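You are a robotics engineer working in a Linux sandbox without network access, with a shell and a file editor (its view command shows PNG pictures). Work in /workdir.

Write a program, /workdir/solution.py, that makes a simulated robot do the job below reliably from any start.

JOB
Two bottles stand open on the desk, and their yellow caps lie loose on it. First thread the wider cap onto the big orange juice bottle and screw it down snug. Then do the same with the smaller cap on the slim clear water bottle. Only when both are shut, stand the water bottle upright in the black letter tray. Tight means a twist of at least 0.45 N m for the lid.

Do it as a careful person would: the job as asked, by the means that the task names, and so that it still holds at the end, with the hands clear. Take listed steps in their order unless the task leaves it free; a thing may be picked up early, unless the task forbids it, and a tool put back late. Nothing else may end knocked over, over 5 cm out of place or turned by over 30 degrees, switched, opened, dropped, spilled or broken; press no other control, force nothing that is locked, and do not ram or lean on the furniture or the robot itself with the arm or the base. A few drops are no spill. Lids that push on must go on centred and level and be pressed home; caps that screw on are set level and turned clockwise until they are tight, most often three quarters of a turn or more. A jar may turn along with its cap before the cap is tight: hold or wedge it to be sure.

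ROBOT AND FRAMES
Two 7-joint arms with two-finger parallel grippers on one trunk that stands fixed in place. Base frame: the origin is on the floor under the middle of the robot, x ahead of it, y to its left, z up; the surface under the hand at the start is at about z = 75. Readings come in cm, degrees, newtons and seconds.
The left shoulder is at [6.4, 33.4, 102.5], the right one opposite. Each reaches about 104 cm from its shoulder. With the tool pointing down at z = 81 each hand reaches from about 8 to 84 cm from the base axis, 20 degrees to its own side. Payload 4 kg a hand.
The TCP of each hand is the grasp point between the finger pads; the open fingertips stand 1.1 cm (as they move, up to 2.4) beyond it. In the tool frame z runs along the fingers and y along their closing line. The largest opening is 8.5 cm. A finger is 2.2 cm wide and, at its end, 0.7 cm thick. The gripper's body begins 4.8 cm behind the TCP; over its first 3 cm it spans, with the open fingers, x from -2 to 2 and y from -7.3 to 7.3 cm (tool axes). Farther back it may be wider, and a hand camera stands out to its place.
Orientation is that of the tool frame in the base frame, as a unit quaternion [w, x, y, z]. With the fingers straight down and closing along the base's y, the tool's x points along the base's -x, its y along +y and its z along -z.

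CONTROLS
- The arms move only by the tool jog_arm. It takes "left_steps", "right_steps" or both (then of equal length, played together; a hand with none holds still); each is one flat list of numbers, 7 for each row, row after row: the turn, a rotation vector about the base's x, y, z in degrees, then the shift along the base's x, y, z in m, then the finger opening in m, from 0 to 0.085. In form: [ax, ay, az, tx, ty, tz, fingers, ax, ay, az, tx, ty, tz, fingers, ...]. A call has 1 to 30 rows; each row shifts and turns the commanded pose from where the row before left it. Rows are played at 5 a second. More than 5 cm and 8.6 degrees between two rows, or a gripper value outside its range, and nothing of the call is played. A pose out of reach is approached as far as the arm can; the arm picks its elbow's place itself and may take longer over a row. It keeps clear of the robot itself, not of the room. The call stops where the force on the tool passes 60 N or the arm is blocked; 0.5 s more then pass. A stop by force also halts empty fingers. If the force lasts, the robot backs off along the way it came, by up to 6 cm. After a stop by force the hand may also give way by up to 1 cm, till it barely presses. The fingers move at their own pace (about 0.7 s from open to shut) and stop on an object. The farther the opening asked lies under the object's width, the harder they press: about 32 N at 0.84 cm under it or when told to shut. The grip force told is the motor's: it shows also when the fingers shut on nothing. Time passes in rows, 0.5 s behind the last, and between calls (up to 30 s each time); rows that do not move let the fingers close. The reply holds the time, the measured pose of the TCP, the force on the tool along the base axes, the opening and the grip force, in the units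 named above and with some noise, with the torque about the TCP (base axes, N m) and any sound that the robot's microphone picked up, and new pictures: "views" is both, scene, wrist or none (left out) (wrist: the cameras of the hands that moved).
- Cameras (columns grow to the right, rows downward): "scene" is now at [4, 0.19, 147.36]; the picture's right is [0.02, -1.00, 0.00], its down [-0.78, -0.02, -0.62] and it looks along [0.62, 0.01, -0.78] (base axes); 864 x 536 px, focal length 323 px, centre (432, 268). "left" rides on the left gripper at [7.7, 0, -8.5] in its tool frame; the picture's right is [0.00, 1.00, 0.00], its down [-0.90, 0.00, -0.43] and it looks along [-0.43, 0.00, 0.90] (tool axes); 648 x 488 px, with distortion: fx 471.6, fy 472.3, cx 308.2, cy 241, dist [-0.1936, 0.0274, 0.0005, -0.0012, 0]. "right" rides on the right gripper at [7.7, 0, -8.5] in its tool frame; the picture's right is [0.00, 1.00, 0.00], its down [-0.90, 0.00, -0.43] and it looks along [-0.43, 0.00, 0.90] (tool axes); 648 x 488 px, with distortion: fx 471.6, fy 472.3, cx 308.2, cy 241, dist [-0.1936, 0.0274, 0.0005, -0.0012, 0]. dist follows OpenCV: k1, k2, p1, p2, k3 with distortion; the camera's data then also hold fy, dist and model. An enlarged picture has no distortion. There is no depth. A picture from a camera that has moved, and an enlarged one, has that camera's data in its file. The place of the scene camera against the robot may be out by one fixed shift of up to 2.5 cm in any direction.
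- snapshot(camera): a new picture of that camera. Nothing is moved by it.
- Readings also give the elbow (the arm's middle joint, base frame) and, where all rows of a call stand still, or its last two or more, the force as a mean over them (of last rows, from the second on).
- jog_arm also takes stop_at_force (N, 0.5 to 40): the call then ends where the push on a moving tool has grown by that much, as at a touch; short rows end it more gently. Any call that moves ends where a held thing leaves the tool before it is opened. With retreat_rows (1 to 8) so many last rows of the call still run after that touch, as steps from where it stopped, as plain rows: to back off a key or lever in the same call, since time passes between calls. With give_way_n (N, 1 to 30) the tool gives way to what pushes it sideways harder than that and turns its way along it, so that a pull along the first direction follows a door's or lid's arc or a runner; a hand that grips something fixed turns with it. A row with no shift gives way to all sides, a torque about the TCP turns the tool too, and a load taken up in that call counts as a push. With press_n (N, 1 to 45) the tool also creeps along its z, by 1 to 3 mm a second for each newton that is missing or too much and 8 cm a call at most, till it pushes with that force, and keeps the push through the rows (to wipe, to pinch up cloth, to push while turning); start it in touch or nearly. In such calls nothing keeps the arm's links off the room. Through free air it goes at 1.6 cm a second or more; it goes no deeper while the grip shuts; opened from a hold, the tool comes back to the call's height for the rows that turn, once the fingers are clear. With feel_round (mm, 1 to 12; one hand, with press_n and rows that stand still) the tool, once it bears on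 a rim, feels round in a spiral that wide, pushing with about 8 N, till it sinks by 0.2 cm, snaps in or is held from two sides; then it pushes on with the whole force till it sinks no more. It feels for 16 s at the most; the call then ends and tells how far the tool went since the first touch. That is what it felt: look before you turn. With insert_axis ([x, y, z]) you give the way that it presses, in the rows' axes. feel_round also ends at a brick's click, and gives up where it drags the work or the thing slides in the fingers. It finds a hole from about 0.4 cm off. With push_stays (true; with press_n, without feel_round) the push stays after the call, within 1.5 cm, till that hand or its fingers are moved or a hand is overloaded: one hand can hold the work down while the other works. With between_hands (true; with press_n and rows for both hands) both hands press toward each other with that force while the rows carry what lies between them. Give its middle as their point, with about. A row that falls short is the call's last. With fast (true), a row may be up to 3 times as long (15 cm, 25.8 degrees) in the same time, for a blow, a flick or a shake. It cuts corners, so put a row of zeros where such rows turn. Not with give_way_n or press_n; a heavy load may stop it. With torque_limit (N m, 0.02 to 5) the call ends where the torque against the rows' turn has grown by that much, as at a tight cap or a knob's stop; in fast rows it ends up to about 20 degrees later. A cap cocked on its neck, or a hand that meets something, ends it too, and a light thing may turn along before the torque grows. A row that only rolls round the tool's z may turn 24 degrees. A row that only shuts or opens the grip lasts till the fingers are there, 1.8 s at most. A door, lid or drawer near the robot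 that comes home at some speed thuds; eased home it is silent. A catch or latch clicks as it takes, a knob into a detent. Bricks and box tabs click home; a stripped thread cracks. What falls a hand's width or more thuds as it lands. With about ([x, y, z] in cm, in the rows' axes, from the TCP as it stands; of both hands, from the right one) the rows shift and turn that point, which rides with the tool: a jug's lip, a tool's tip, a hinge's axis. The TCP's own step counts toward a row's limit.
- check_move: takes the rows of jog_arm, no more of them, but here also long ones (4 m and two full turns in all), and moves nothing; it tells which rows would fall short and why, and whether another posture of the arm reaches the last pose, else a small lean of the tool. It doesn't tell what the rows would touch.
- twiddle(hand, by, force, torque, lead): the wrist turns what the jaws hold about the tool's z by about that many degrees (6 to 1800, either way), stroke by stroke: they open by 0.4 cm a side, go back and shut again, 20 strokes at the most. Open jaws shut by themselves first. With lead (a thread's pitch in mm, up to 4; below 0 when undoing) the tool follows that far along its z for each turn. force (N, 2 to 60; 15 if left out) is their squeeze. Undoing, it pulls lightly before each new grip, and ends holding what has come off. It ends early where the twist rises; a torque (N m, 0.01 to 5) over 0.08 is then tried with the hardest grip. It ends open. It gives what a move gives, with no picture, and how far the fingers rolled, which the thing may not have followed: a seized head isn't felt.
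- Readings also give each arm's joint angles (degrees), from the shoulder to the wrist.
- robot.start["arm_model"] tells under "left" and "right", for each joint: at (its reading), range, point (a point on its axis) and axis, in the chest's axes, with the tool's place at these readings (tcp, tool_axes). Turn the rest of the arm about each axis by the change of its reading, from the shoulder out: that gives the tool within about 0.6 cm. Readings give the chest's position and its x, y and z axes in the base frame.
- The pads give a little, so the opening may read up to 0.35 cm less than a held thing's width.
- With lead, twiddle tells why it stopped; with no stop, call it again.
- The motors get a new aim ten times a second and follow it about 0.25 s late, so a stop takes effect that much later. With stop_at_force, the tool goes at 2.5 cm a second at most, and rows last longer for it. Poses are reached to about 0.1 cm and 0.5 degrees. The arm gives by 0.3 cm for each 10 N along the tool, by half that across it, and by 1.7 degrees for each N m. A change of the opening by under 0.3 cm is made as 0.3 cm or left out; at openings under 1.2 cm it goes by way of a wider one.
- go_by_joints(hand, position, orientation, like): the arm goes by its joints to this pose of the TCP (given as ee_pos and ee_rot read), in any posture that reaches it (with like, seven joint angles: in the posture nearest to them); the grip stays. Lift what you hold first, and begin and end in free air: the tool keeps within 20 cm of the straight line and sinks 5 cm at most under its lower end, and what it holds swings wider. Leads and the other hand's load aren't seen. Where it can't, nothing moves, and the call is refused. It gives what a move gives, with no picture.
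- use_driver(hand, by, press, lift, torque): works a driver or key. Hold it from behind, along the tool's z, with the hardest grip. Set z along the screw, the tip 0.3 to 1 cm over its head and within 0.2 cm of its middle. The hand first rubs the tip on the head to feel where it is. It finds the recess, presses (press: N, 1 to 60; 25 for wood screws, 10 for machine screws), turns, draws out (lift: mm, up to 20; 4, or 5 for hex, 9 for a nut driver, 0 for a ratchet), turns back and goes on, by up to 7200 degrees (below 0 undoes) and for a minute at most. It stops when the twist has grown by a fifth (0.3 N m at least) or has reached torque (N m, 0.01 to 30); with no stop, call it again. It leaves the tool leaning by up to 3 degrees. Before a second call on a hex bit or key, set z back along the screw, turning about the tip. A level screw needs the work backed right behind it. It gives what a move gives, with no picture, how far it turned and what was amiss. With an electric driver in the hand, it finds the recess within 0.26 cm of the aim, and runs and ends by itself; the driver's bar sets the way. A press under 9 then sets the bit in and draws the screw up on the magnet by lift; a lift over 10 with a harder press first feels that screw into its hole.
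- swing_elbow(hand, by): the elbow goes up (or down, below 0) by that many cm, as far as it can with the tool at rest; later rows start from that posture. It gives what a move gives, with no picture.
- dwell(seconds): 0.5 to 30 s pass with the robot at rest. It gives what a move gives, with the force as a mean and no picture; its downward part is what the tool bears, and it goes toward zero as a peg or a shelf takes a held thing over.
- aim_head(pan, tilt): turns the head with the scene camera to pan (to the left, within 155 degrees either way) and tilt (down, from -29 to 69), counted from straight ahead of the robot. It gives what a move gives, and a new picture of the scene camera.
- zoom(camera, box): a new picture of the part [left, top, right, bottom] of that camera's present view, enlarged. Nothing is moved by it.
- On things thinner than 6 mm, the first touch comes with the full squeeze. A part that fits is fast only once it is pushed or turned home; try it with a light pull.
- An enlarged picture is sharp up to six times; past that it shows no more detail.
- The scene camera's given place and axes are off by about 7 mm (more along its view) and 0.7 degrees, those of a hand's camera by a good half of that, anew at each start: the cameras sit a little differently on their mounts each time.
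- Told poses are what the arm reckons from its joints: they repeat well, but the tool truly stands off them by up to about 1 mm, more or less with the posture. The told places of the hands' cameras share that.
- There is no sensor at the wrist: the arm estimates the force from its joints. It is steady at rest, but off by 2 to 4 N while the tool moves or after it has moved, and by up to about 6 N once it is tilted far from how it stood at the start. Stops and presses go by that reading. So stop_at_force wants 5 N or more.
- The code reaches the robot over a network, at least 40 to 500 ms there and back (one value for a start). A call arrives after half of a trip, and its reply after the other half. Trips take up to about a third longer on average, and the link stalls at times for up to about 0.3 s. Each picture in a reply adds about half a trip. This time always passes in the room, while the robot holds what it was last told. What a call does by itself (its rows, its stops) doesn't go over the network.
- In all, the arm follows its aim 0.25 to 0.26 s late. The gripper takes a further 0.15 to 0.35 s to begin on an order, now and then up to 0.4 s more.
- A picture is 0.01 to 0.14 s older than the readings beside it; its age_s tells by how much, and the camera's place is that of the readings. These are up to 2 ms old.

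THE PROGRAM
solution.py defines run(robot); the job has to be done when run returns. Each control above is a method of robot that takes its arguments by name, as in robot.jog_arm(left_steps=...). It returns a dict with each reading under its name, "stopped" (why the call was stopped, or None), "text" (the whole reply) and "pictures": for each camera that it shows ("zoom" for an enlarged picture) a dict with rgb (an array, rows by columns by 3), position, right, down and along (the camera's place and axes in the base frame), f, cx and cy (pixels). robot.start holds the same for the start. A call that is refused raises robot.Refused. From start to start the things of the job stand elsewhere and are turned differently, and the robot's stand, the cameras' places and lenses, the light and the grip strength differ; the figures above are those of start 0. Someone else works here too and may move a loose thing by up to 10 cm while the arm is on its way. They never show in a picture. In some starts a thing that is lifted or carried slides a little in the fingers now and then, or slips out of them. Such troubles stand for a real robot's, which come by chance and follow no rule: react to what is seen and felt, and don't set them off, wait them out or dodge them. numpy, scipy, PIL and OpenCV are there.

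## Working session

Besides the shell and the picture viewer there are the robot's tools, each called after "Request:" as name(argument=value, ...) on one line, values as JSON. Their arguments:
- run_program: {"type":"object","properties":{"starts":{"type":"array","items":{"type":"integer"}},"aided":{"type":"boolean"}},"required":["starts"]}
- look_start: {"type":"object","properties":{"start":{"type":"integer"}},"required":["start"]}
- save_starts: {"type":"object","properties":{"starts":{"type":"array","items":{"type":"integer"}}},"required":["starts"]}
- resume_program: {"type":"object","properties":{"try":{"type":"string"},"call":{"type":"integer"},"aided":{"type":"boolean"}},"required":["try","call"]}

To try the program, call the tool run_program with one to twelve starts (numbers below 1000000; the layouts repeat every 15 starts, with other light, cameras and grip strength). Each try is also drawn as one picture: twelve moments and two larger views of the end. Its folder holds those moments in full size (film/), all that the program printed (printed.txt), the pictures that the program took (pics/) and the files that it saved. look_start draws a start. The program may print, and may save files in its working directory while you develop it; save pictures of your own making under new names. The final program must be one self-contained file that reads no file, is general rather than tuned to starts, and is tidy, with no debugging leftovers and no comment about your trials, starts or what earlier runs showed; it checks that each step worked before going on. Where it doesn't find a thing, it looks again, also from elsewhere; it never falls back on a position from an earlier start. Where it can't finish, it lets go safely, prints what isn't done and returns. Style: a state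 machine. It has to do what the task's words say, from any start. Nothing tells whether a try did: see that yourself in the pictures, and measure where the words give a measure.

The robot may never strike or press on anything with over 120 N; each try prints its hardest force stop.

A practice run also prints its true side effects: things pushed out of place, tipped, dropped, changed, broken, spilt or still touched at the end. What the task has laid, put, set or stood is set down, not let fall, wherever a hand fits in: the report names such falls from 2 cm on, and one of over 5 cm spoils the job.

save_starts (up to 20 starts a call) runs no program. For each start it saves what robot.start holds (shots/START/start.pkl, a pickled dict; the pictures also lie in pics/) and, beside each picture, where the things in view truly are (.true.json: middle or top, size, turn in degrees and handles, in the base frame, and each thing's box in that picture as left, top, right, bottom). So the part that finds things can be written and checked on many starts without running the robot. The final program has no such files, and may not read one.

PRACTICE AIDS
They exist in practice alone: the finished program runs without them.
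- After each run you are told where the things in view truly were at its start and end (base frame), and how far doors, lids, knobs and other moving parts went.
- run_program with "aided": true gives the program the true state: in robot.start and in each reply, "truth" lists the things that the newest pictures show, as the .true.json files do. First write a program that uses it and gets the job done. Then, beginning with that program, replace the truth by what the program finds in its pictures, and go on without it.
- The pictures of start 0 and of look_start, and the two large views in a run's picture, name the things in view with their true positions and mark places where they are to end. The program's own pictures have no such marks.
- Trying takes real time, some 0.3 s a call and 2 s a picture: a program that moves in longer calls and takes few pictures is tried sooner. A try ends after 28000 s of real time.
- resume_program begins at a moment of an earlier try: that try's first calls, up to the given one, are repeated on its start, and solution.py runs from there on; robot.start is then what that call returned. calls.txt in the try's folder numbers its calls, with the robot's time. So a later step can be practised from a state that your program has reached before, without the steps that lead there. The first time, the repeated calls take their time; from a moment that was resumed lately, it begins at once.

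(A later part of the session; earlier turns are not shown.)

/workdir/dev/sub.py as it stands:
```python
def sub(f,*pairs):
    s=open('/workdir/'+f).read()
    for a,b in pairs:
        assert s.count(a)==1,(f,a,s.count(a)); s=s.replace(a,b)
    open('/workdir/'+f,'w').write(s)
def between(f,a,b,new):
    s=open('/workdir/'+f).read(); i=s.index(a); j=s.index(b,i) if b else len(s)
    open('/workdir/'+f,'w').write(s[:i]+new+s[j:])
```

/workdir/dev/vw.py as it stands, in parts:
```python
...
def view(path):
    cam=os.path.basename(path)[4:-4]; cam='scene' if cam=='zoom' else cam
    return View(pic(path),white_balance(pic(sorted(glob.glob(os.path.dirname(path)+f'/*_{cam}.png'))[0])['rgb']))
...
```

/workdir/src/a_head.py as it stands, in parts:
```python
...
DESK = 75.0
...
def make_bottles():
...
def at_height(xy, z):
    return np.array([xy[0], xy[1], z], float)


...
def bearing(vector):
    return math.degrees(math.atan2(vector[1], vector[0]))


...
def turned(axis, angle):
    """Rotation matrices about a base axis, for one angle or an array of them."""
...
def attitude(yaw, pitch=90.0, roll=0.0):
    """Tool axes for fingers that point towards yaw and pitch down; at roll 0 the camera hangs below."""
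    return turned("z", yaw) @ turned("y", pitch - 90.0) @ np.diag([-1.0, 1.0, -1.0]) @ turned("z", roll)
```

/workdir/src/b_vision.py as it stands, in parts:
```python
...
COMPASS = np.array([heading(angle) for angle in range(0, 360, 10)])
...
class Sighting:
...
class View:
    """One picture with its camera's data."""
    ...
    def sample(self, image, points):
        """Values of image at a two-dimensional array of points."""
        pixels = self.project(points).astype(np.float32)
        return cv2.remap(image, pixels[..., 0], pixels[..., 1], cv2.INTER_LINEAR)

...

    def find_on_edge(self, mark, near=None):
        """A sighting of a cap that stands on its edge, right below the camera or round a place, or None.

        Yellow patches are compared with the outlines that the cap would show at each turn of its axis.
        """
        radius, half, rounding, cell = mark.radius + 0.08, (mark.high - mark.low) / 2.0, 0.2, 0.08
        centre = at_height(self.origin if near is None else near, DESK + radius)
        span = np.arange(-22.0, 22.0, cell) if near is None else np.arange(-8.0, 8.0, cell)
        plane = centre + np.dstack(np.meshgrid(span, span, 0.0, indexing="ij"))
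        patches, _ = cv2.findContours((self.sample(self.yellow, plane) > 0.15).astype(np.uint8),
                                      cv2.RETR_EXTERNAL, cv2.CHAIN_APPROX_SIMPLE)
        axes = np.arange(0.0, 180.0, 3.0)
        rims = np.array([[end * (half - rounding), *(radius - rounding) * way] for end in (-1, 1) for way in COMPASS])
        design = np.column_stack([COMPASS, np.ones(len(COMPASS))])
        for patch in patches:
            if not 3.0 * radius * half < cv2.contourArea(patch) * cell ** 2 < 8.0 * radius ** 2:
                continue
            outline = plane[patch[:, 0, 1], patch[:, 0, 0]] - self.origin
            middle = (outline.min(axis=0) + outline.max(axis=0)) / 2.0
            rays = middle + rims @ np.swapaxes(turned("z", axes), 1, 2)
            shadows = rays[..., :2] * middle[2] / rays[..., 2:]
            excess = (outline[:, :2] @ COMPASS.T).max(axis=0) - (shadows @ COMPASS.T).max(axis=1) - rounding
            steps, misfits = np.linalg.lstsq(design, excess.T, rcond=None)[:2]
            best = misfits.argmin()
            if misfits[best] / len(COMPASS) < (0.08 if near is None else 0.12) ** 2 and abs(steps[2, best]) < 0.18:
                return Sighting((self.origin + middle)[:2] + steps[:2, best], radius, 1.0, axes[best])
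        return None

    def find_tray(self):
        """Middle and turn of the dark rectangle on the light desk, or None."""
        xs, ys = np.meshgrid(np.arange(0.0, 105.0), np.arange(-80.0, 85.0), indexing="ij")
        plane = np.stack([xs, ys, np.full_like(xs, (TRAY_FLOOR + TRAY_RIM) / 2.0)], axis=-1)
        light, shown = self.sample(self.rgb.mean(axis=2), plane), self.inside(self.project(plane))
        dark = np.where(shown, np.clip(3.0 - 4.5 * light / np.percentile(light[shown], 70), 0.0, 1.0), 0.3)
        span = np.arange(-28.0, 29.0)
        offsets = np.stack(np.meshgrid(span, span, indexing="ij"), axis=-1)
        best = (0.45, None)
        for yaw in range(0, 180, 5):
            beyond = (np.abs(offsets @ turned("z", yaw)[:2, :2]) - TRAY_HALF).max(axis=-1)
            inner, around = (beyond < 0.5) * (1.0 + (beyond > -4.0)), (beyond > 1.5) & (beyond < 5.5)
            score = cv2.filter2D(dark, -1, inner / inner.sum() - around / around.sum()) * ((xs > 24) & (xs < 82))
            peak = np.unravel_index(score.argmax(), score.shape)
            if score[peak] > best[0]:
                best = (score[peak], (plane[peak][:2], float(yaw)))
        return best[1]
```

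View /tmp/m.png

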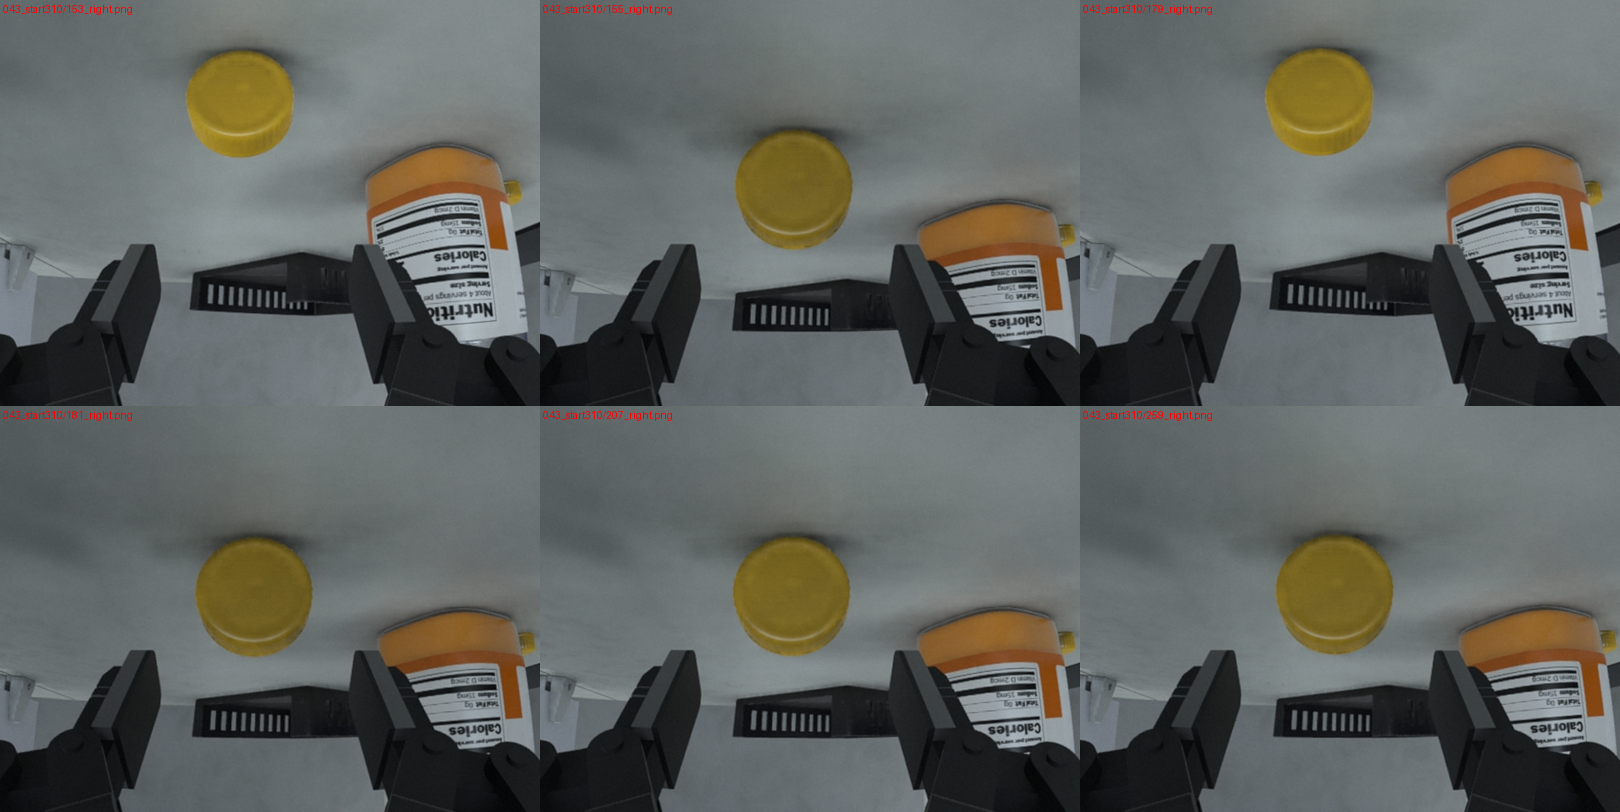

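```bash
cd /workdir && cat dev/vw.py; awk '/\[314 s\] fetch_cap/{f=1} f{print} /\[411 s\] survey/{if(f)exit}' runs/043_start325/log.txt | cut -c1-175,230-420; awk '/\[683 s\] fetch_cap/{f=1} f{print} /\[738 s\] survey/{if(f)exit}' runs/043_start325/log.txt | cut -c1-175,230-420 | tail -22
```

```text
import sys,json,numpy as np,cv2,glob,os
exec(open('/workdir/src/a_head.py').read()+open('/workdir/src/b_vision.py').read())
np.set_printoptions(precision=2,suppress=True,linewidth=170)
def pic(path):
    p=json.load(open(path[:-4]+'.json')); p['rgb']=cv2.imread(path)[...,::-1].copy(); return p
def view(path):
    cam=os.path.basename(path)[4:-4]; cam='scene' if cam=='zoom' else cam
    return View(pic(path),white_balance(pic(sorted(glob.glob(os.path.dirname(path)+f'/*_{cam}.png'))[0])['rgb']))
def overlay(v,mark,s,size=110,k=3):
    im=cv2.resize(np.clip(v.rgb,0,255).astype(np.uint8)[...,::-1],None,fx=k,fy=k,interpolation=cv2.INTER_CUBIC)
    a=np.linspace(0,6.283,60)
    for z,c in((mark.low,(0,0,255)),(mark.high,(255,0,0))):
        P=v.project(np.stack([s.xy[0]+s.radius*np.cos(a),s.xy[1]+s.radius*np.sin(a),a*0+z],1))
        for p in P: cv2.circle(im,(int((p[0]+.5)*k),int((p[1]+.5)*k)),1,c,-1)
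    c=(P.mean(0)*k).astype(int); im=cv2.copyMakeBorder(im,*[size*k]*4,cv2.BORDER_CONSTANT)
    return im[c[1]:c[1]+2*size*k,c[0]:c[0]+2*size*k]
>>> [314 s] fetch_cap
#131 jog_arm {} t=318.0 right n=13 p=[35.97, -21.06, 103.53] g=5.32/0.1 F=[-0.3, 1.1, 0.6] Tz=-0.01 q=[94, 8, 82, 107, -8, 72, -41] (l [30.41, 7.56, 93.0] 3.8 Fz=22.0 Tz=-0.2)
#132 snapshot {'camera': 'right'}
#133 jog_arm {} t=322.6 right n=12 p=[35.97, -21.02, 103.52] g=5.32/0.1 F=[0.7, 0.7, -0.2] Tz=0.1 q=[-9, 5, -33, 105, 3, 71, 125] (l [30.41, 7.56, 93.0] 3.8 Fz=22.0 Tz=0.01)
#134 snapshot {'camera': 'right'}
#135 jog_arm {} t=327.8 right n=13 p=[35.99, -21.06, 103.52] g=5.32/0.1 F=[0.9, -0.1, 0.0] Tz=0.01 q=[99, 14, 95, 107, -15, 74, -60] (l [30.41, 7.55, 93.0] 3.8 Fz=22.1 Tz=-0.1
#136 jog_arm {} t=329.1 right n=3 p=[37.14, -21.25, 103.45] g=5.32/0.1 F=[0.5, 0.9, 1.0] Tz=0.01 q=[91, 16, 88, 105, -16, 75, -58] (l [30.41, 7.55, 93.0] 3.8 Fz=22.1 Tz=-0.16)
#137 jog_arm {'stop_at_force': 15.0} t=338.2 right n=10 p=[37.18, -21.4, 83.52] g=5.32/0.0 F=[-0.3, 0.0, 0.4] Tz=0.08 q=[63, 34, 60, 126, -43, 45, -33] (l [30.41, 7.55, 93.0] 
#138 snapshot {'camera': 'right'}
#139 jog_arm {} t=340.1 right n=4 p=[37.14, -21.38, 80.49] g=5.32/0.0 F=[0.0, 0.5, 1.5] Tz=0.08 q=[59, 37, 55, 128, -50, 40, -28] (l [30.41, 7.54, 93.0] 3.8 Fz=21.9 Tz=-0.18)
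#140 jog_arm {'stop_at_force': 9.0} t=343.8 right n=15 p=[37.13, -21.32, 77.47] g=5.32/0.0 F=[1.1, 0.1, 1.5] Tz=0.22 q=[55, 40, 49, 129, -57, 36, -23] (l [30.41, 7.54, 93.0] 3
#141 jog_arm {} t=345.7 right n=3 p=[37.1, -21.32, 77.5] g=3.16/28.0 F=[1.0, -0.1, 1.3] Tz=0.23 q=[55, 40, 49, 129, -57, 36, -23] (l [30.41, 7.54, 93.0] 3.8 Fz=22.0 Tz=-0.13)
#142 snapshot {'camera': 'right'}
#143 jog_arm {} t=350.0 right n=16 p=[37.19, -21.39, 103.5] g=3.12/27.9 F=[0.9, 0.3, -0.6] Tz=-0.13 q=[92, 14, 88, 106, -15, 74, -60] (l [30.41, 7.54, 93.0] 3.8 Fz=21.9 Tz=0.0
      truth #143 lid3.2 [37.2, -21.3, 101.7] yaw 89.0 tilt 0
>>> [350 s] seat_cap
#144 jog_arm {} t=354.1 right n=17 p=[30.52, 7.63, 103.48] g=3.12/27.4 F=[0.5, -0.8, 0.0] Tz=0.09 q=[100, 37, 75, 80, -36, 89, -87] (l [30.41, 7.54, 93.0] 3.8 Fz=21.7 Tz=0.07)
      truth #144 lid3.2 [30.5, 7.7, 101.7] yaw 89.0 tilt 0
#145 jog_arm {} t=358.1 right n=13 p=[30.55, 7.67, 103.45] g=3.08/27.8 F=[0.1, 0.1, 0.5] Tz=-0.12 q=[21, 46, -82, 77, 46, 93, 61] (l [30.41, 7.54, 93.0] 3.8 Fz=22.0 Tz=0.06)
      truth #145 lid3.2 [30.7, 7.7, 101.6] yaw -51.0 tilt 1
#146 snapshot {'camera': 'right'}
#147 jog_arm {} t=360.4 right n=6 p=[30.39, 7.47, 100.21] g=3.08/27.6 F=[0.4, 0.5, 0.7] Tz=0.14 q=[20, 48, -81, 82, 47, 89, 59] (l [30.4, 7.54, 93.0] 3.8 Fz=21.8 Tz=0.04)
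      truth #147 lid3.2 [30.5, 7.5, 98.3] yaw -51.0 tilt 0
#148 jog_arm {} t=361.7 right n=3 p=[30.43, 7.6, 100.13] g=3.08/28.1 F=[-0.2, -0.3, 0.8] Tz=0.11 q=[20, 48, -81, 82, 47, 89, 59] (l [30.4, 7.54, 93.0] 3.8 Fz=21.7 Tz=0.07)
#149 jog_arm {'stop_at_force': 7.0} t=364.2 right n=14 p=[30.5, 7.59, 98.81] g=3.08/27.9 F=[1.0, 0.0, 1.9] Tz=0.1 q=[20, 48, -80, 83, 48, 87, 59] (l [30.4, 7.54, 93.0] 3.8 Fz=orce on the tool changed by as much as was asked; the commanded pose now lies on the row's line, as far along as the tool got
      truth #149 lid3.2 [30.6, 7.6, 97.0] yaw -51.0 tilt 0
#150 jog_arm {'press_n': 8} t=366.2 right n=6 p=[30.48, 7.61, 98.81] g=3.08/28.1 F=[1.5, -0.5, 6.9] Tz=0.09 q=[20, 48, -80, 83, 47, 87, 59] (l [30.4, 7.54, 92.99] 3.8 Fz=21.7 
#151 jog_arm {'press_n': 10, 'feel_round': 5} t=383.1 right n=10 p=[29.98, 7.92, 98.81] g=3.08/27.4 F=[0.4, -1.7, 8.3] Tz=-0.04 q=[21, 47, -78, 83, 46, 86, 59] (l [30.4, 7.52,ince the first touch: [-0.47, 0.32, 0.0]
      truth #151 lid3.2 [30.1, 7.9, 96.9] yaw -51.0 tilt 0
>>> seat_cap: the small cap doesn't sit on the neck
>>> [383 s] recover
#152 jog_arm {} t=385.2 right n=7 p=[30.59, 7.7, 103.05] g=3.08/27.6 F=[0.8, 0.0, -0.1] Tz=-0.08 q=[21, 45, -79, 77, 44, 92, 62] (l [30.4, 7.52, 92.99] 3.8 Fz=20.8 Tz=0.02)
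      truth #152 lid3.2 [30.7, 7.7, 101.2] yaw -51.0 tilt 0
#153 jog_arm {} t=386.5 right n=3 p=[30.56, 7.66, 103.41] g=3.08/28.1 F=[-0.6, -0.4, 0.6] Tz=-0.15 q=[21, 44, -79, 77, 44, 92, 63] (l [30.4, 7.52, 92.99] 3.8 Fz=20.9 Tz=0.01)
      truth #153 lid3.2 [30.6, 7.7, 101.6] yaw -51.0 tilt 0
#154 jog_arm {} t=390.6 right n=17 p=[37.17, -21.42, 103.51] g=3.08/27.6 F=[0.9, 0.9, 0.1] Tz=0.0 q=[-37, 44, -105, 102, 42, 92, 84] (l [30.4, 7.53, 92.99] 3.8 Fz=20.9 Tz=-0.3
      truth #154 lid3.2 [37.3, -21.4, 101.6] yaw -51.0 tilt 0
#155 jog_arm {} t=393.0 right n=13 p=[37.19, -21.47, 103.56] g=0.0/21.2 F=[0.6, 0.4, 0.1] Tz=0.03 q=[-37, 14, -69, 102, 14, 73, -8] (l [30.4, 7.53, 92.99] 3.8 Fz=21.2 Tz=-0.25held thing left the tool; the commanded pose is now the measured one
      truth #155 lid3.2 [25.1, -35.9, 75.7] yaw 81.0 tilt 179
>>> recover: stopped in row 7 (right hand): the held thing left the tool; the commanded pose is now the measured one
>>> [393 s] recover
#156 jog_arm {} t=395.0 right n=3 p=[37.15, -21.48, 103.58] g=2.2/0.1 F=[0.5, 0.1, -0.1] Tz=0.03 q=[-37, 14, -69, 102, 14, 73, -8] (l [30.39, 7.53, 92.99] 3.8 Fz=21.0 Tz=-0.34
#157 jog_arm {} t=396.7 right n=5 p=[37.16, -21.49, 110.98] g=2.2/0.1 F=[-0.1, 0.6, 0.0] Tz=-0.09 q=[-40, 10, -70, 91, 10, 86, -3] (l [30.39, 7.53, 92.99] 3.8 Fz=20.8 Tz=-0.27
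#158 jog_arm {} t=398.8 right n=3 p=[37.19, -21.48, 110.99] g=8.53/0.1 F=[0.9, 0.6, 0.1] Tz=-0.09 q=[-39, 10, -70, 91, 10, 86, -3] (l [30.39, 7.53, 92.99] 3.8 Fz=21.0 Tz=-0.28
#159 jog_arm {'press_n': 1.5, 'insert_axis': [0, 0, -1]} t=402.0 left n=12 p=[30.46, 7.59, 93.01] g=3.8/26.2 F=[0.5, -1.8, 3.6] Tz=0.1 q=[-17, 49, -9, 138, -75, 70, 4] (r [37.
#160 jog_arm {} t=404.1 left n=3 p=[30.48, 7.6, 92.94] g=8.53/0.1 F=[3.3, -0.5, -1.1] Tz=-0.25 q=[-17, 48, -9, 138, -75, 70, 4] (r [37.2, -21.48, 110.98] 8.53 Fz=0.0 Tz=-0.09)
#161 jog_arm {} t=405.6 left n=4 p=[30.4, 7.54, 95.42] g=8.53/0.0 F=[2.8, -2.3, -1.3] Tz=-0.31 q=[-17, 43, -10, 138, -74, 71, 0] (r [37.2, -21.48, 110.98] 8.53 Fz=0.1 Tz=-0.01
#162 jog_arm {} t=407.8 left n=7 p=[31.25, 14.54, 98.44] g=8.53/0.0 F=[3.0, -3.1, -1.2] Tz=-0.14 q=[-26, 37, -5, 133, -60, 80, -10] (r [37.2, -21.47, 110.98] 8.53 Fz=0.0 Tz=-0
#163 jog_arm {} t=410.7 left n=11 p=[31.82, 24.53, 109.01] g=8.53/0.1 F=[2.4, -1.8, -2.4] Tz=0.01 q=[-37, 24, 0, 119, -47, 103, -26] (r [37.2, -21.47, 110.98] 8.53 Fz=-0.2 Tz=
>>> [411 s] survey
#287 jog_arm {'stop_at_force': 15.0} t=705.2 right n=10 p=[35.59, -39.07, 83.4] g=5.32/0.0 F=[0.0, 0.0, 0.0] Tz=0.25 q=[120, -35, 117, 131, 49, 43, 21] (l [30.36, 7.62, 92.96]
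#288 snapshot {'camera': 'right'}
#289 jog_arm {} t=707.0 right n=4 p=[35.54, -39.04, 80.43] g=5.32/0.0 F=[-1.4, 0.9, -0.1] Tz=0.16 q=[125, -38, 124, 133, 57, 38, 15] (l [30.36, 7.62, 92.96] 3.84 Fz=18.2 Tz=-0
#290 jog_arm {'stop_at_force': 9.0} t=710.5 right n=14 p=[35.56, -39.11, 77.48] g=5.32/0.1 F=[1.0, -0.5, 1.5] Tz=0.1 q=[130, -41, 131, 134, 65, 34, 9] (l [30.36, 7.62, 92.96] 
#291 jog_arm {} t=712.4 right n=3 p=[35.54, -39.13, 77.5] g=3.16/27.8 F=[0.8, -0.6, 1.5] Tz=0.1 q=[130, -41, 131, 134, 65, 34, 9] (l [30.36, 7.62, 92.96] 3.84 Fz=18.2 Tz=-0.41
#292 snapshot {'camera': 'right'}
#293 jog_arm {} t=716.6 right n=16 p=[35.58, -39.06, 103.45] g=3.16/27.5 F=[1.1, -0.6, -0.9] Tz=-0.04 q=[88, -22, 78, 110, 23, 76, 43] (l [30.36, 7.62, 92.96] 3.84 Fz=18.2 Tz=
      truth #293 lid3.2 [35.6, -39.0, 101.6] yaw -153.0 tilt 0
>>> [717 s] seat_cap
#294 jog_arm {} t=719.8 right n=26 p=[32.88, -14.9, 103.47] g=0.0/21.6 F=[0.5, -1.1, -0.4] Tz=-0.02 q=[99, 6, 72, 106, -5, 72, 35] (l [30.36, 7.62, 92.96] 3.84 Fz=18.1 Tz=-0.2e held thing left the tool; the commanded pose is now the measured one
      truth #294 lid3.2 [25.7, -10.5, 75.8] yaw 16.0 tilt 178
>>> seat_cap: stopped in row 13 (right hand): the held thing left the tool; the commanded pose is now the measured one
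>>> [720 s] recover
#295 jog_arm {} t=721.7 right n=3 p=[32.87, -14.86, 103.49] g=2.2/0.0 F=[-0.3, -1.5, 0.5] Tz=0.04 q=[99, 6, 72, 106, -5, 72, 34] (l [30.36, 7.62, 92.96] 3.84 Fz=18.0 Tz=-0.15)
#296 jog_arm {} t=723.5 right n=5 p=[32.89, -14.91, 110.97] g=2.2/0.1 F=[0.3, 0.1, -0.7] Tz=-0.06 q=[101, 0, 69, 95, 0, 85, 28] (l [30.36, 7.62, 92.96] 3.84 Fz=18.2 Tz=-0.39)
#297 jog_arm {} t=725.8 right n=3 p=[32.89, -14.88, 110.99] g=8.53/0.0 F=[1.2, -0.6, 0.2] Tz=-0.05 q=[101, 0, 69, 95, 0, 85, 28] (l [30.36, 7.62, 92.96] 3.84 Fz=18.2 Tz=-0.4)
#298 jog_arm {'press_n': 1.0, 'insert_axis': [0, 0, -1]} t=728.9 left n=12 p=[30.45, 7.62, 92.99] g=3.84/26.7 F=[2.3, -0.4, 2.6] Tz=-0.24 q=[-26, 53, -28, 126, -58, 61, -15] (
#299 jog_arm {} t=730.9 left n=3 p=[30.48, 7.62, 92.87] g=8.53/0.1 F=[4.2, -1.7, -0.1] Tz=-0.39 q=[-26, 53, -28, 126, -58, 61, -15] (r [32.91, -14.88, 110.98] 8.53 Fz=0.5 Tz=-
#300 jog_arm {} t=732.4 left n=4 p=[30.41, 7.6, 95.4] g=8.53/0.1 F=[2.7, -0.7, -3.0] Tz=-0.18 q=[-27, 48, -29, 127, -58, 63, -18] (r [32.91, -14.88, 110.98] 8.53 Fz=0.4 Tz=-0.
#301 jog_arm {} t=734.5 left n=7 p=[32.61, 14.3, 98.42] g=8.53/0.0 F=[1.7, -2.5, -1.9] Tz=-0.13 q=[-34, 44, -25, 120, -48, 76, -26] (r [32.91, -14.88, 110.98] 8.53 Fz=0.5 Tz=-
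#302 jog_arm {} t=737.5 left n=11 p=[35.62, 23.45, 108.96] g=8.53/0.1 F=[2.8, -1.3, -1.4] Tz=-0.39 q=[-42, 34, -23, 105, -44, 100, -39] (r [32.92, -14.88, 110.98] 8.53 Fz=0.7 
>>> [738 s] survey
```

```bash
cd /workdir && cat > dev/seats.py <<'E'
import sys,glob,re
import numpy as np
n=0
for f in sorted(sum((glob.glob(f'/workdir/runs/{a}*/log.txt') for a in sys.argv[1:]),[])):
    L=open(f).read().split('\n'); pos={}; state=''; t0=0
    for i,l in enumerate(L):
        m=re.match(r'\s+truth #\d+ (\S+) \[(.*?)\] yaw (\S+) tilt (\S+)',l)
        if m: pos[m[1]]=np.array(eval(m[2]))
        if l.startswith('>>> ['):
            state=l.split()[3]; n+=state=='seat_cap'
        m=re.match(r'#(\d+) jog_arm (.*?) t=(\S+) right n=(\d+) p=\[(.*?)\] g=(\S+)/',l)
        if m and state=='seat_cap':
            p=np.array(eval(m[5]))
            if 'feel_round' in m[2]:
                k='lid4.1' if float(m[6])>3.6 else 'lid3.2'; b='orang' if k=='lid4.1' else 'water'
                print(f.split('/')[3],m[1],k,m[6],'dt %.0f'%(float(m[3])-t0),'moved',(p-p0).round(2),'cap-tcp',(pos[k]-p0).round(2)[:2] if k in pos else '',l.split('||')[-1][:110] if '||' in l else '', 'FAIL' if any('sit on the neck' in x for x in L[i:i+4]) else '')
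            t0=float(m[3]); p0=p
print(n)
E
python3 dev/seats.py 032 036 037 040 043
```

```text
032_start46 125 lid3.2 3.13 dt 4 moved [ 0.02  0.15 -0.64] cap-tcp [-0.14 -0.01]  the right tool went since the first touch: [0.04, 0.14, -0.63] | stopped in row 10 (right hand): it sank and  
032_start49 72 lid4.1 4.04 dt 4 moved [-0.03 -0.12 -0.85] cap-tcp [-0.17  0.14]  the right tool went since the first touch: [-0.03, -0.1, -0.85] | stopped in row 10 (right hand): it sank and 
032_start49 159 lid3.2 3.12 dt 4 moved [-0.16  0.02 -0.66] cap-tcp [0.11 0.05]  the right tool went since the first touch: [-0.18, 0.0, -0.66] | stopped in row 10 (right hand): it sank and  
032_start50 56 lid4.1 4.03 dt 6 moved [ 0.28 -0.38 -0.83] cap-tcp [-0.04  0.11]  the right tool went since the first touch: [0.27, -0.39, -0.85] | stopped in row 10 (right hand): it sank and 
032_start51 164 lid3.2 3.13 dt 5 moved [-0.08  0.21 -0.67] cap-tcp [ 0.04 -0.06]  the right tool went since the first touch: [-0.06, 0.2, -0.66] | stopped in row 10 (right hand): it sank and  
032_start55 56 lid4.1 4.06 dt 5 moved [-0.18 -0.01 -0.85] cap-tcp [0.14 0.  ]  the right tool went since the first touch: [-0.2, -0.01, -0.84] | stopped in row 10 (right hand): it sank and 
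032_start56 74 lid4.1 4.04 dt 4 moved [ 0.17 -0.08 -0.84] cap-tcp [-0.16  0.02]  the right tool went since the first touch: [0.13, -0.08, -0.83] | stopped in row 10 (right hand): it sank and 
032_start56 145 lid3.2 3.16 dt 4 moved [ 0.14 -0.02 -0.68] cap-tcp [-0.08 -0.08]  the right tool went since the first touch: [0.15, -0.02, -0.63] | stopped in row 10 (right hand): it sank and 
032_start57 58 lid4.1 4.0 dt 7 moved [ 0.2  -0.21 -0.83] cap-tcp [-0.07 -0.07]  the right tool went since the first touch: [0.21, -0.23, -0.84] | stopped in row 10 (right hand): it sank and 
032_start63 145 lid3.2 3.14 dt 5 moved [ 0.07  0.21 -0.64] cap-tcp [-0.24  0.02]  the right tool went since the first touch: [0.09, 0.2, -0.66] | stopped in row 10 (right hand): it sank and b 
036_start30 57 lid4.1 3.99 dt 4 moved [ 0.19 -0.03 -0.83] cap-tcp [-0.15 -0.04]  the right tool went since the first touch: [0.2, -0.03, -0.84] | stopped in row 10 (right hand): it sank and  
036_start30 127 lid3.2 3.11 dt 6 moved [ 0.19 -0.1  -0.66] cap-tcp [0.02 0.03]  the right tool went since the first touch: [0.22, -0.13, -0.65] | stopped in row 10 (right hand): it sank and 
036_start47 55 lid4.1 4.05 dt 6 moved [ 0.24 -0.1  -0.87] cap-tcp [ 0.   -0.07]  the right tool went since the first touch: [0.24, -0.1, -0.84] | stopped in row 10 (right hand): it sank and  
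036_start62 56 lid4.1 4.03 dt 6 moved [ 0.   -0.19 -0.89] cap-tcp [-0.08 -0.04]  the right tool went since the first touch: [0.01, -0.19, -0.86] | stopped in row 10 (right hand): it sank and 
036_start62 170 lid3.2 3.17 dt 4 moved [-0.12 -0.12 -0.63] cap-tcp [ 0.12 -0.07]  the right tool went since the first touch: [-0.12, -0.13, -0.65] | stopped in row 10 (right hand): it sank an 
036_start67 60 lid4.1 4.03 dt 7 moved [ 0.01 -0.15 -0.87] cap-tcp [-0.07 -0.03]  the right tool went since the first touch: [0.02, -0.16, -0.86] | stopped in row 10 (right hand): it sank and 
036_start78 57 lid4.1 4.05 dt 4 moved [ 0.18 -0.18 -0.8 ] cap-tcp [-0.07  0.1 ]  the right tool went since the first touch: [0.18, -0.17, -0.8] | stopped in row 10 (right hand): it sank and  
036_start78 182 lid3.2 3.13 dt 6 moved [ 0.16  0.1  -0.65] cap-tcp [0.02 0.1 ]  the right tool went since the first touch: [0.18, 0.1, -0.67] | stopped in row 10 (right hand): it sank and b 
036_start8 57 lid4.1 4.0 dt 8 moved [ 0.08 -0.24 -0.84] cap-tcp [0.03 0.04]  the right tool went since the first touch: [0.08, -0.21, -0.85] | stopped in row 10 (right hand): it sank and 
036_start8 136 lid3.2 3.12 dt 7 moved [-0.15 -0.23 -0.65] cap-tcp [ 0.12 -0.04]  the right tool went since the first touch: [-0.17, -0.25, -0.66] | stopped in row 10 (right hand): it sank an 
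036_start83 56 lid4.1 4.05 dt 5 moved [-0.02  0.24 -0.82] cap-tcp [0.07 0.01]  the right tool went since the first touch: [-0.03, 0.23, -0.85] | stopped in row 10 (right hand): it sank and 
036_start83 127 lid3.2 3.12 dt 3 moved [ 0.1   0.09 -0.68] cap-tcp [-0.15  0.04]  the right tool went since the first touch: [0.11, 0.1, -0.65] | stopped in row 10 (right hand): it sank and b 
036_start88 72 lid4.1 4.0 dt 6 moved [ 0.14 -0.1  -0.9 ] cap-tcp [-0.14  0.07]  the right tool went since the first touch: [0.15, -0.12, -0.85] | stopped in row 10 (right hand): it sank and 
036_start88 182 lid3.2 3.08 dt 6 moved [ 0.22 -0.14 -0.62] cap-tcp [-0.21  0.02]  the right tool went since the first touch: [0.22, -0.13, -0.65] | stopped in row 10 (right hand): it sank and 
036_start92 53 lid4.1 4.05 dt 7 moved [-0.36 -0.05 -0.87] cap-tcp [ 0.12 -0.16]  the right tool went since the first touch: [-0.39, -0.04, -0.87] | stopped in row 10 (right hand): it sank an 
037_start47 55 lid4.1 4.05 dt 11 moved [ 0.26 -0.16 -0.84] cap-tcp [ 0.04 -0.01]  the right tool went since the first touch: [0.26, -0.16, -0.84] | stopped in row 10 (right hand): it sank and 
037_start61 57 lid4.1 4.04 dt 4 moved [-0.16  0.15 -0.83] cap-tcp [ 0.04 -0.07]  the right tool went since the first touch: [-0.16, 0.11, -0.84] | stopped in row 10 (right hand): it sank and 
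037_start61 125 lid3.2 3.12 dt 4 moved [-0.08  0.07 -0.66] cap-tcp [0.05 0.01]  the right tool went since the first touch: [-0.07, 0.07, -0.65] | stopped in row 10 (right hand): it sank and 
037_start65 57 lid4.1 4.04 dt 5 moved [-0.06  0.1  -0.86] cap-tcp [ 0.16 -0.04]  the right tool went since the first touch: [-0.1, 0.1, -0.86] | stopped in row 10 (right hand): it sank and b 
037_start71 171 lid4.1 3.95 dt 7 moved [-0.13 -0.27 -0.89] cap-tcp [-0.05  0.09]  the right tool went since the first touch: [-0.14, -0.32, -0.9] | stopped in row 10 (right hand): it sank and 
037_start71 250 lid3.2 3.11 dt 4 moved [-0.17 -0.1  -0.66] cap-tcp [ 0.07 -0.04]  the right tool went since the first touch: [-0.17, -0.11, -0.66] | stopped in row 10 (right hand): it sank an 
037_start72 59 lid4.1 4.0 dt 5 moved [-0.12  0.13 -0.86] cap-tcp [-0.06  0.09]  the right tool went since the first touch: [-0.14, 0.13, -0.86] | stopped in row 10 (right hand): it sank and 
037_start74 58 lid4.1 4.05 dt 7 moved [-0.33  0.16 -0.88] cap-tcp [-0.01 -0.23]  the right tool went since the first touch: [-0.35, 0.17, -0.88] | stopped in row 10 (right hand): it sank and 
037_start74 155 lid3.2 3.13 dt 7 moved [-0.41 -0.02 -0.66] cap-tcp [ 0.18 -0.01]  the right tool went since the first touch: [-0.42, -0.05, -0.66] | stopped in row 10 (right hand): it sank an 
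037_start77 53 lid4.1 4.05 dt 4 moved [-0.04 -0.12 -0.85] cap-tcp [0.07 0.  ]  the right tool went since the first touch: [-0.04, -0.12, -0.85] | stopped in row 10 (right hand): it sank an 
037_start77 196 lid3.2 3.13 dt 4 moved [-0.09 -0.15 -0.67] cap-tcp [ 0.05 -0.02]  the right tool went since the first touch: [-0.08, -0.13, -0.67] | stopped in row 10 (right hand): it sank an 
037_start79 211 lid3.2 3.12 dt 7 moved [ 0.13 -0.2  -0.68] cap-tcp [-0.06  0.04]  the right tool went since the first touch: [0.13, -0.19, -0.66] | stopped in row 10 (right hand): it sank and 
037_start85 55 lid4.1 4.03 dt 6 moved [ 0.21 -0.23 -0.81] cap-tcp [-0.02 -0.12]  the right tool went since the first touch: [0.22, -0.21, -0.83] | stopped in row 10 (right hand): it sank and 
037_start92 53 lid4.1 4.05 dt 7 moved [-0.23 -0.17 -0.82] cap-tcp [ 0.09 -0.15]  the right tool went since the first touch: [-0.24, -0.17, -0.83] | stopped in row 10 (right hand): it sank an 
040_start208 156 lid3.2 3.12 dt 8 moved [-0.35 -0.07 -0.67] cap-tcp [ 0.12 -0.11]  the right tool went since the first touch: [-0.35, -0.08, -0.66] | stopped in row 10 (right hand): it sank an 
040_start212 55 lid4.1 4.05 dt 3 moved [ 0.05  0.12 -0.83] cap-tcp [-0.04  0.  ]  the right tool went since the first touch: [0.03, 0.12, -0.85] | stopped in row 10 (right hand): it sank and  
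040_start212 199 lid3.2 3.12 dt 6 moved [ 0.24  0.09 -0.63] cap-tcp [-0.16  0.02]  the right tool went since the first touch: [0.26, 0.09, -0.64] | stopped in row 10 (right hand): it sank and  
040_start213 144 lid3.2 3.13 dt 4 moved [-0.13 -0.07 -0.68] cap-tcp [-0.11  0.  ]  the right tool went since the first touch: [-0.13, -0.07, -0.68] | stopped in row 10 (right hand): it sank an 
040_start215 59 lid4.1 4.0 dt 18 moved [ 0.11  0.02 -0.47] cap-tcp [ 0.04 -0.07]  the right tool went since the first touch: [0.03, -0.03, 0.0] 
040_start215 154 lid3.2 3.08 dt 6 moved [ 0.2  -0.04 -0.61] cap-tcp [-0.18  0.  ]  the right tool went since the first touch: [0.2, -0.04, -0.64] | stopped in row 10 (right hand): it sank and  
040_start216 77 lid4.1 4.02 dt 5 moved [-0.04  0.1  -0.84] cap-tcp [-0.01 -0.08]  the right tool went since the first touch: [-0.05, 0.1, -0.84] | stopped in row 10 (right hand): it sank and  
040_start216 169 lid3.2 3.16 dt 5 moved [-0.02  0.19 -0.64] cap-tcp [0.03 0.  ]  the right tool went since the first touch: [-0.01, 0.2, -0.65] | stopped in row 10 (right hand): it sank and  
040_start219 75 lid4.1 4.0 dt 5 moved [ 0.09  0.24 -0.85] cap-tcp [ 0.06 -0.03]  the right tool went since the first touch: [0.08, 0.26, -0.85] | stopped in row 10 (right hand): it sank and  
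040_start219 170 lid3.2 3.16 dt 3 moved [ 0.06  0.13 -0.65] cap-tcp [-0.11 -0.04]  the right tool went since the first touch: [0.05, 0.11, -0.64] | stopped in row 10 (right hand): it sank and  
040_start223 156 lid3.2 3.12 dt 5 moved [ 0.03 -0.1  -0.66] cap-tcp [ 0.01 -0.01]  the right tool went since the first touch: [0.03, -0.09, -0.65] | stopped in row 10 (right hand): it sank and 
040_start224 57 lid4.1 4.05 dt 5 moved [-0.23  0.2  -0.85] cap-tcp [ 0.01 -0.03]  the right tool went since the first touch: [-0.21, 0.22, -0.86] | stopped in row 10 (right hand): it sank and 
040_start224 142 lid3.2 3.12 dt 4 moved [-0.22  0.05 -0.64] cap-tcp [-0.07  0.03]  the right tool went since the first touch: [-0.23, 0.06, -0.65] | stopped in row 10 (right hand): it sank and 
040_start62 56 lid4.1 4.03 dt 7 moved [-0.05 -0.2  -0.85] cap-tcp [-0.03 -0.04]  the right tool went since the first touch: [-0.03, -0.19, -0.86] | stopped in row 10 (right hand): it sank an 
040_start73 72 lid4.1 4.05 dt 5 moved [-0.06  0.18 -0.88] cap-tcp [ 0.04 -0.1 ]  the right tool went since the first touch: [-0.08, 0.19, -0.85] | stopped in row 10 (right hand): it sank and 
040_start73 187 lid3.2 3.17 dt 7 moved [-0.2   0.31 -0.66] cap-tcp [ 0.14 -0.19]  the right tool went since the first touch: [-0.18, 0.3, -0.66] | stopped in row 10 (right hand): it sank and  
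040_start78 57 lid4.1 4.05 dt 4 moved [ 0.09 -0.22 -0.85] cap-tcp [-0.09  0.23]  the right tool went since the first touch: [0.1, -0.23, -0.84] | stopped in row 10 (right hand): it sank and  
040_start78 153 lid3.2 3.08 dt 5 moved [-0.05  0.12 -0.61] cap-tcp [0.04 0.06]  the right tool went since the first touch: [-0.04, 0.13, -0.65] | stopped in row 10 (right hand): it sank and 
043_start300 60 lid4.1 4.04 dt 8 moved [-0.13  0.3  -0.87] cap-tcp [ 0.1  -0.12]  the right tool went since the first touch: [-0.11, 0.3, -0.86] | stopped in row 10 (right hand): it sank and  
043_start300 132 lid3.2 3.12 dt 8 moved [-0.17 -0.03 -0.65] cap-tcp [0.07 0.02]  the right tool went since the first touch: [-0.19, 0.0, -0.65] | stopped in row 10 (right hand): it sank and  
043_start301 123 lid3.2 3.12 dt 5 moved [ 0.27 -0.03 -0.66] cap-tcp [-0.17 -0.02]  the right tool went since the first touch: [0.27, -0.02, -0.64] | stopped in row 10 (right hand): it sank and 
043_start302 56 lid4.1 4.04 dt 5 moved [-0.28  0.06 -0.84] cap-tcp [ 0.04 -0.03]  the right tool went since the first touch: [-0.28, 0.06, -0.84] | stopped in row 10 (right hand): it sank and 
043_start307 58 lid4.1 4.03 dt 6 moved [-0.2   0.19 -0.84] cap-tcp [ 0.13 -0.03]  the right tool went since the first touch: [-0.22, 0.16, -0.86] | stopped in row 10 (right hand): it sank and 
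043_start308 58 lid4.1 4.0 dt 4 moved [-0.12 -0.27 -0.85] cap-tcp [-0.13 -0.07]  the right tool went since the first touch: [-0.09, -0.26, -0.83] | stopped in row 10 (right hand): it sank an 
043_start308 129 lid3.2 3.12 dt 4 moved [-0.1  -0.14 -0.66] cap-tcp [ 0.08 -0.01]  the right tool went since the first touch: [-0.11, -0.14, -0.65] | stopped in row 10 (right hand): it sank an 
043_start311 75 lid4.1 4.03 dt 4 moved [ 0.13  0.03 -0.83] cap-tcp [-0.12  0.17]  the right tool went since the first touch: [0.12, 0.01, -0.85] | stopped in row 10 (right hand): it sank and  
043_start311 146 lid3.2 3.17 dt 6 moved [ 0.27  0.03 -0.62] cap-tcp [-0.16  0.05]  the right tool went since the first touch: [0.27, 0.02, -0.65] | stopped in row 10 (right hand): it sank and  
043_start312 133 lid3.2 3.12 dt 3 moved [ 0.14  0.01 -0.66] cap-tcp [-0.02 -0.04]  the right tool went since the first touch: [0.13, 0.02, -0.65] | stopped in row 10 (right hand): it sank and  
043_start317 56 lid4.1 4.05 dt 6 moved [ 0.33 -0.18 -0.86] cap-tcp [-0.12 -0.02]  the right tool went since the first touch: [0.34, -0.18, -0.86] | stopped in row 10 (right hand): it sank and 
043_start317 169 lid3.2 3.12 dt 6 moved [ 0.23 -0.25 -0.63] cap-tcp [ 0.08 -0.13]  the right tool went since the first touch: [0.23, -0.22, -0.63] | stopped in row 10 (right hand): it sank and 
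043_start322 58 lid4.1 4.05 dt 6 moved [ 0.19  0.01 -0.84] cap-tcp [-0.04  0.03]  the right tool went since the first touch: [0.19, 0.04, -0.84] | stopped in row 10 (right hand): it sank and  
043_start322 146 lid3.2 3.12 dt 4 moved [ 0.2   0.03 -0.64] cap-tcp [-0.13  0.  ]  the right tool went since the first touch: [0.19, 0.01, -0.62] | stopped in row 10 (right hand): it sank and  
043_start325 151 lid3.2 3.08 dt 17 moved [-0.5   0.31  0.  ] cap-tcp [ 0.12 -0.01]  the right tool went since the first touch: [-0.47, 0.32, 0.0] FAIL
118
```

```bash
cd /workdir && cat > dev/drops.py <<'E'
import sys,glob,re
import numpy as np
n=0
for f in sorted(sum((glob.glob(f'/workdir/runs/{a}*/log.txt') for a in sys.argv[1:]),[])):
    L=open(f).read().split('\n'); state=''; n+=1; p0={}
    for i,l in enumerate(L):
        if l.startswith('>>> ['): state=l.split()[3]
        m=re.match(r'#(\d+) jog_arm (.*?) t=(\S+) (right|left) n=(\d+) p=\[(.*?)\] g=(\S+)/',l)
        if m:
            if 'left the tool' in l:
                T=[x.strip() for x in L[i+1:i+7] if 'truth' in x]
                print(f.split('/')[3],state,m[1],p0.get(m[4]),'->',m[6],re.search(r'row \d+',l)[0],'/',m[5],'|',T[-1][6:] if T else '', '|', [x for x in L if x.startswith(('>>> Not done','>>> Both'))][-1:][0][4:12] if any(x.startswith(('>>> Not done','>>> Both')) for x in L) else '')
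            p0[m[4]]=m[6]
print(n)
E
ls runs | cut -c1-3 | uniq -c | awk '$1>3{printf "%s(%s) ",$2,$1}'; echo; python3 dev/drops.py 02 032 036 037 040 043
```

```text
017(4) 021(6) 024(12) 028(12) 032(12) 036(12) 037(12) 040(12) 043(12) 
024_start14 fetch_cap 136 34.84, -5.06, 77.58 -> 34.82, -5.02, 103.07 row 13 / 15 | #136 lid3.2 [31.9, -2.6, 76.6] yaw 56.0 tilt 90 | Not done
028_start33 recover 211 40.11, 0.14, 103.48 -> 40.1, 0.12, 84.28 row 14 / 20 | #211 lid3.2 [38.4, -2.2, 75.6] yaw -154.0 tilt 180 | Not done
028_start33 recover 351 57.61, -3.54, 103.48 -> 38.95, -2.05, 103.49 row 10 / 12 | #352 lid3.2 [41.9, -4.6, 75.6] yaw -167.0 tilt 180 | Not done
028_start33 give_up 418 57.88, -3.42, 103.48 -> 41.89, -4.46, 103.49 row 10 / 11 | #418 lid3.2 [39.7, -3.0, 76.0] yaw -152.0 tilt 176 | Not done
028_start34 lay_out_cap 132 35.91, -44.95, 95.99 -> 35.91, -44.99, 98.75 row 7 / 7 | #133 orang [36.6, -45.0, 85.6] yaw 176.0 tilt 4 | Both bot
032_start48 bring_near 107 73.4, 4.83, 96.93 -> 73.37, 4.81, 99.69 row 6 / 7 | #107 water [73.7, 5.6, 85.7] yaw -173.0 tilt 0 | Both bot
036_start62 bring_near 95 67.1, -0.32, 96.87 -> 67.13, -0.32, 99.64 row 6 / 7 | #95 water [66.7, -0.4, 85.7] yaw 99.0 tilt 0 | Both bot
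036_start78 bring_near 103 72.83, 4.88, 97.03 -> 72.81, 4.86, 99.67 row 6 / 6 |  | Both bot
037_start73 bring_near 29 77.18, -6.18, 98.91 -> 62.06, -14.87, 98.96 row 15 / 17 | #30 orang [55.2, -21.3, 79.1] yaw 144.0 tilt 90 | Not done
037_start79 fetch_cap 63 36.03, -21.1, 77.52 -> 36.04, -21.0, 86.29 row 6 / 15 | #63 lid4.1 [35.7, -21.3, 75.7] yaw 83.0 tilt 0 | Both bot
040_start73 bring_near 111 67.26, 14.45, 96.68 -> 67.18, 14.49, 99.38 row 6 / 7 |  | Both bot
043_start310 fetch_cap 48 36.86, -29.14, 77.38 -> 36.86, -29.15, 103.47 row 16 / 16 | #49 lid4.1 [50.2, -14.9, 75.7] yaw -175.0 tilt 180 | Not done
043_start325 recover 155 37.17, -21.42, 103.51 -> 37.19, -21.47, 103.56 row 7 / 13 | #155 lid3.2 [25.1, -35.9, 75.7] yaw 81.0 tilt 179 | Both bot
043_start325 seat_cap 294 35.58, -39.06, 103.45 -> 32.88, -14.9, 103.47 row 13 / 26 | #294 lid3.2 [25.7, -10.5, 75.8] yaw 16.0 tilt 178 | Both bot
97
```

```bash
cd /workdir && cp src/b_vision.py /tmp/b_vision_old.py && python3 - <<'E'
import sys; sys.path.insert(0,'dev')
from sub import sub
s=open('src/b_vision.py').read()
a=s.index('    def find_on_edge'); b=s.index('    def find_tray')
new='''    def find_on_edge(self, mark, near=None):
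        """A sighting of a cap that stands on its edge, right below the camera or round a place, or None.

        On a screen square to the line of sight, yellow patches are compared with the outlines that the cap
        would show at each turn of its axis.
        """
        radius, half, rounding, cell = mark.radius + 0.08, (mark.high - mark.low) / 2.0, 0.2, 0.08
        line = at_height(self.origin if near is None else near, DESK + radius) - self.origin
        frame, depth = attitude(bearing(line), bearing([np.hypot(*line[:2]), -line[2]])), np.linalg.norm(line)
        span = np.arange(-22.0, 22.0, cell) if near is None else np.arange(-8.0, 8.0, cell)
        screen = np.dstack(np.meshgrid(span, span, depth, indexing="ij"))
        yellow = self.sample(self.yellow, self.origin + screen @ frame.T) > 0.15
        axes = np.arange(0.0, 180.0, 3.0)
        rims = np.array([[end * (half - rounding), *(radius - rounding) * way] for end in (-1, 1) for way in COMPASS])
        design = np.column_stack([COMPASS, np.ones(len(COMPASS))])

        def behind(spot):
            ray = frame @ at_height(spot, depth)
            return ray * line[2] / min(ray[2], -0.1)

        for patch in cv2.findContours(yellow.astype(np.uint8), cv2.RETR_EXTERNAL, cv2.CHAIN_APPROX_SIMPLE)[0]:
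            if not 3.0 * radius * half < cv2.contourArea(patch) * cell ** 2 < 8.0 * radius ** 2:
                continue
            outline = screen[patch[:, 0, 1], patch[:, 0, 0], :2]
            middle = (outline.min(axis=0) + outline.max(axis=0)) / 2.0
            rays = (behind(middle) + rims @ np.swapaxes(turned("z", axes), 1, 2)) @ frame
            shadows = rays[..., :2] * depth / rays[..., 2:]
            excess = (outline @ COMPASS.T).max(axis=0) - (shadows @ COMPASS.T).max(axis=1) - rounding
            steps, misfits = np.linalg.lstsq(design, excess.T, rcond=None)[:2]
            best = misfits.argmin()
            if misfits[best] / len(COMPASS) < (0.08 if near is None else 0.12) ** 2 and abs(steps[2, best]) < 0.18:
                return Sighting((self.origin + behind(middle + steps[:2, best]))[:2], radius, 1.0, axes[best])
        return None

'''
open('src/b_vision.py','w').write(s[:a]+new+s[b:])
E
cat > /tmp/te.py <<'E'
import sys; sys.path.insert(0,'/workdir/dev')
from vw import *
old={}; exec(open('/workdir/src/a_head.py').read()+open('/tmp/b_vision_old.py').read(),old)
J,W=make_bottles()
def go(run,ns,cap,xy):
    for n in ns:
        f=f'/workdir/runs/{run}/pics/{n:03d}_right.png'
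        v=view(f)
        out=[]
        for fn in (old['View'].find_on_edge,View.find_on_edge):
            for near in (None,np.array(xy)+[0.4,-0.5]):
                s=fn(v,cap.mark,near); out.append(s and ((s.xy-xy).round(2),float(s.axis)))
        print(run,n,*out)
go('043_start310',[142,153,155,169,179,181,207,259],J.cap,[57.1,-15.9])
E
python3 /tmp/te.py; grep -n "tilt 90\|turn_cap_over" runs/043_start325/log.txt | cut -c1-120; grep -l turn_cap_over runs/*/printed.txt
```

```text
043_start310 142 (array([-0.49, -0.58]), 99.0) (array([-0.49, -0.58]), 99.0) (array([-0.49, -0.58]), 99.0) (array([-0.5 , -0.58]), 99.0)
043_start310 153 (array([ 0.03, -0.57]), 99.0) (array([ 0.03, -0.58]), 99.0) (array([ 0.03, -0.57]), 99.0) (array([ 0.04, -0.68]), 99.0)
043_start310 155 None None None (array([ 0.08, -0.91]), 99.0)
043_start310 169 (array([-0.49, -0.53]), 99.0) (array([-0.51, -0.54]), 99.0) (array([-0.49, -0.53]), 99.0) (array([-0.5 , -0.55]), 99.0)
043_start310 179 (array([ 0.02, -0.6 ]), 102.0) (array([ 0.02, -0.59]), 99.0) (array([ 0.02, -0.6 ]), 102.0) (array([ 0.02, -0.71]), 99.0)
043_start310 181 None None None (array([ 0.08, -0.89]), 99.0)
043_start310 207 None None None (array([ 0.08, -0.96]), 99.0)
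043_start310 259 None None None (array([ 0.08, -0.92]), 99.0)
257:>>> [498 s] turn_cap_over
271:      truth #208 lid3.2 [36.3, -38.2, 79.1] yaw 150.0 tilt 90
273:      truth #209 lid3.2 [36.3, -38.1, 76.6] yaw 150.0 tilt 90
294:>>> [580 s] turn_cap_over
305:      truth #237 lid3.2 [36.2, -38.1, 79.4] yaw 149.0 tilt 90
421:>>> [808 s] turn_cap_over
436:      truth #344 lid3.2 [39.6, -24.7, 79.2] yaw 29.0 tilt 90
438:      truth #345 lid3.2 [39.7, -24.7, 76.6] yaw 29.0 tilt 90
459:>>> [872 s] turn_cap_over
469:      truth #372 lid3.2 [39.9, -24.6, 76.6] yaw 30.0 tilt 90
471:      truth #373 lid3.2 [39.9, -24.5, 79.4] yaw 29.0 tilt 90
runs/029_start14/printed.txt
runs/031_start33/printed.txt
runs/043_start310/printed.txt
runs/043_start325/printed.txt
```

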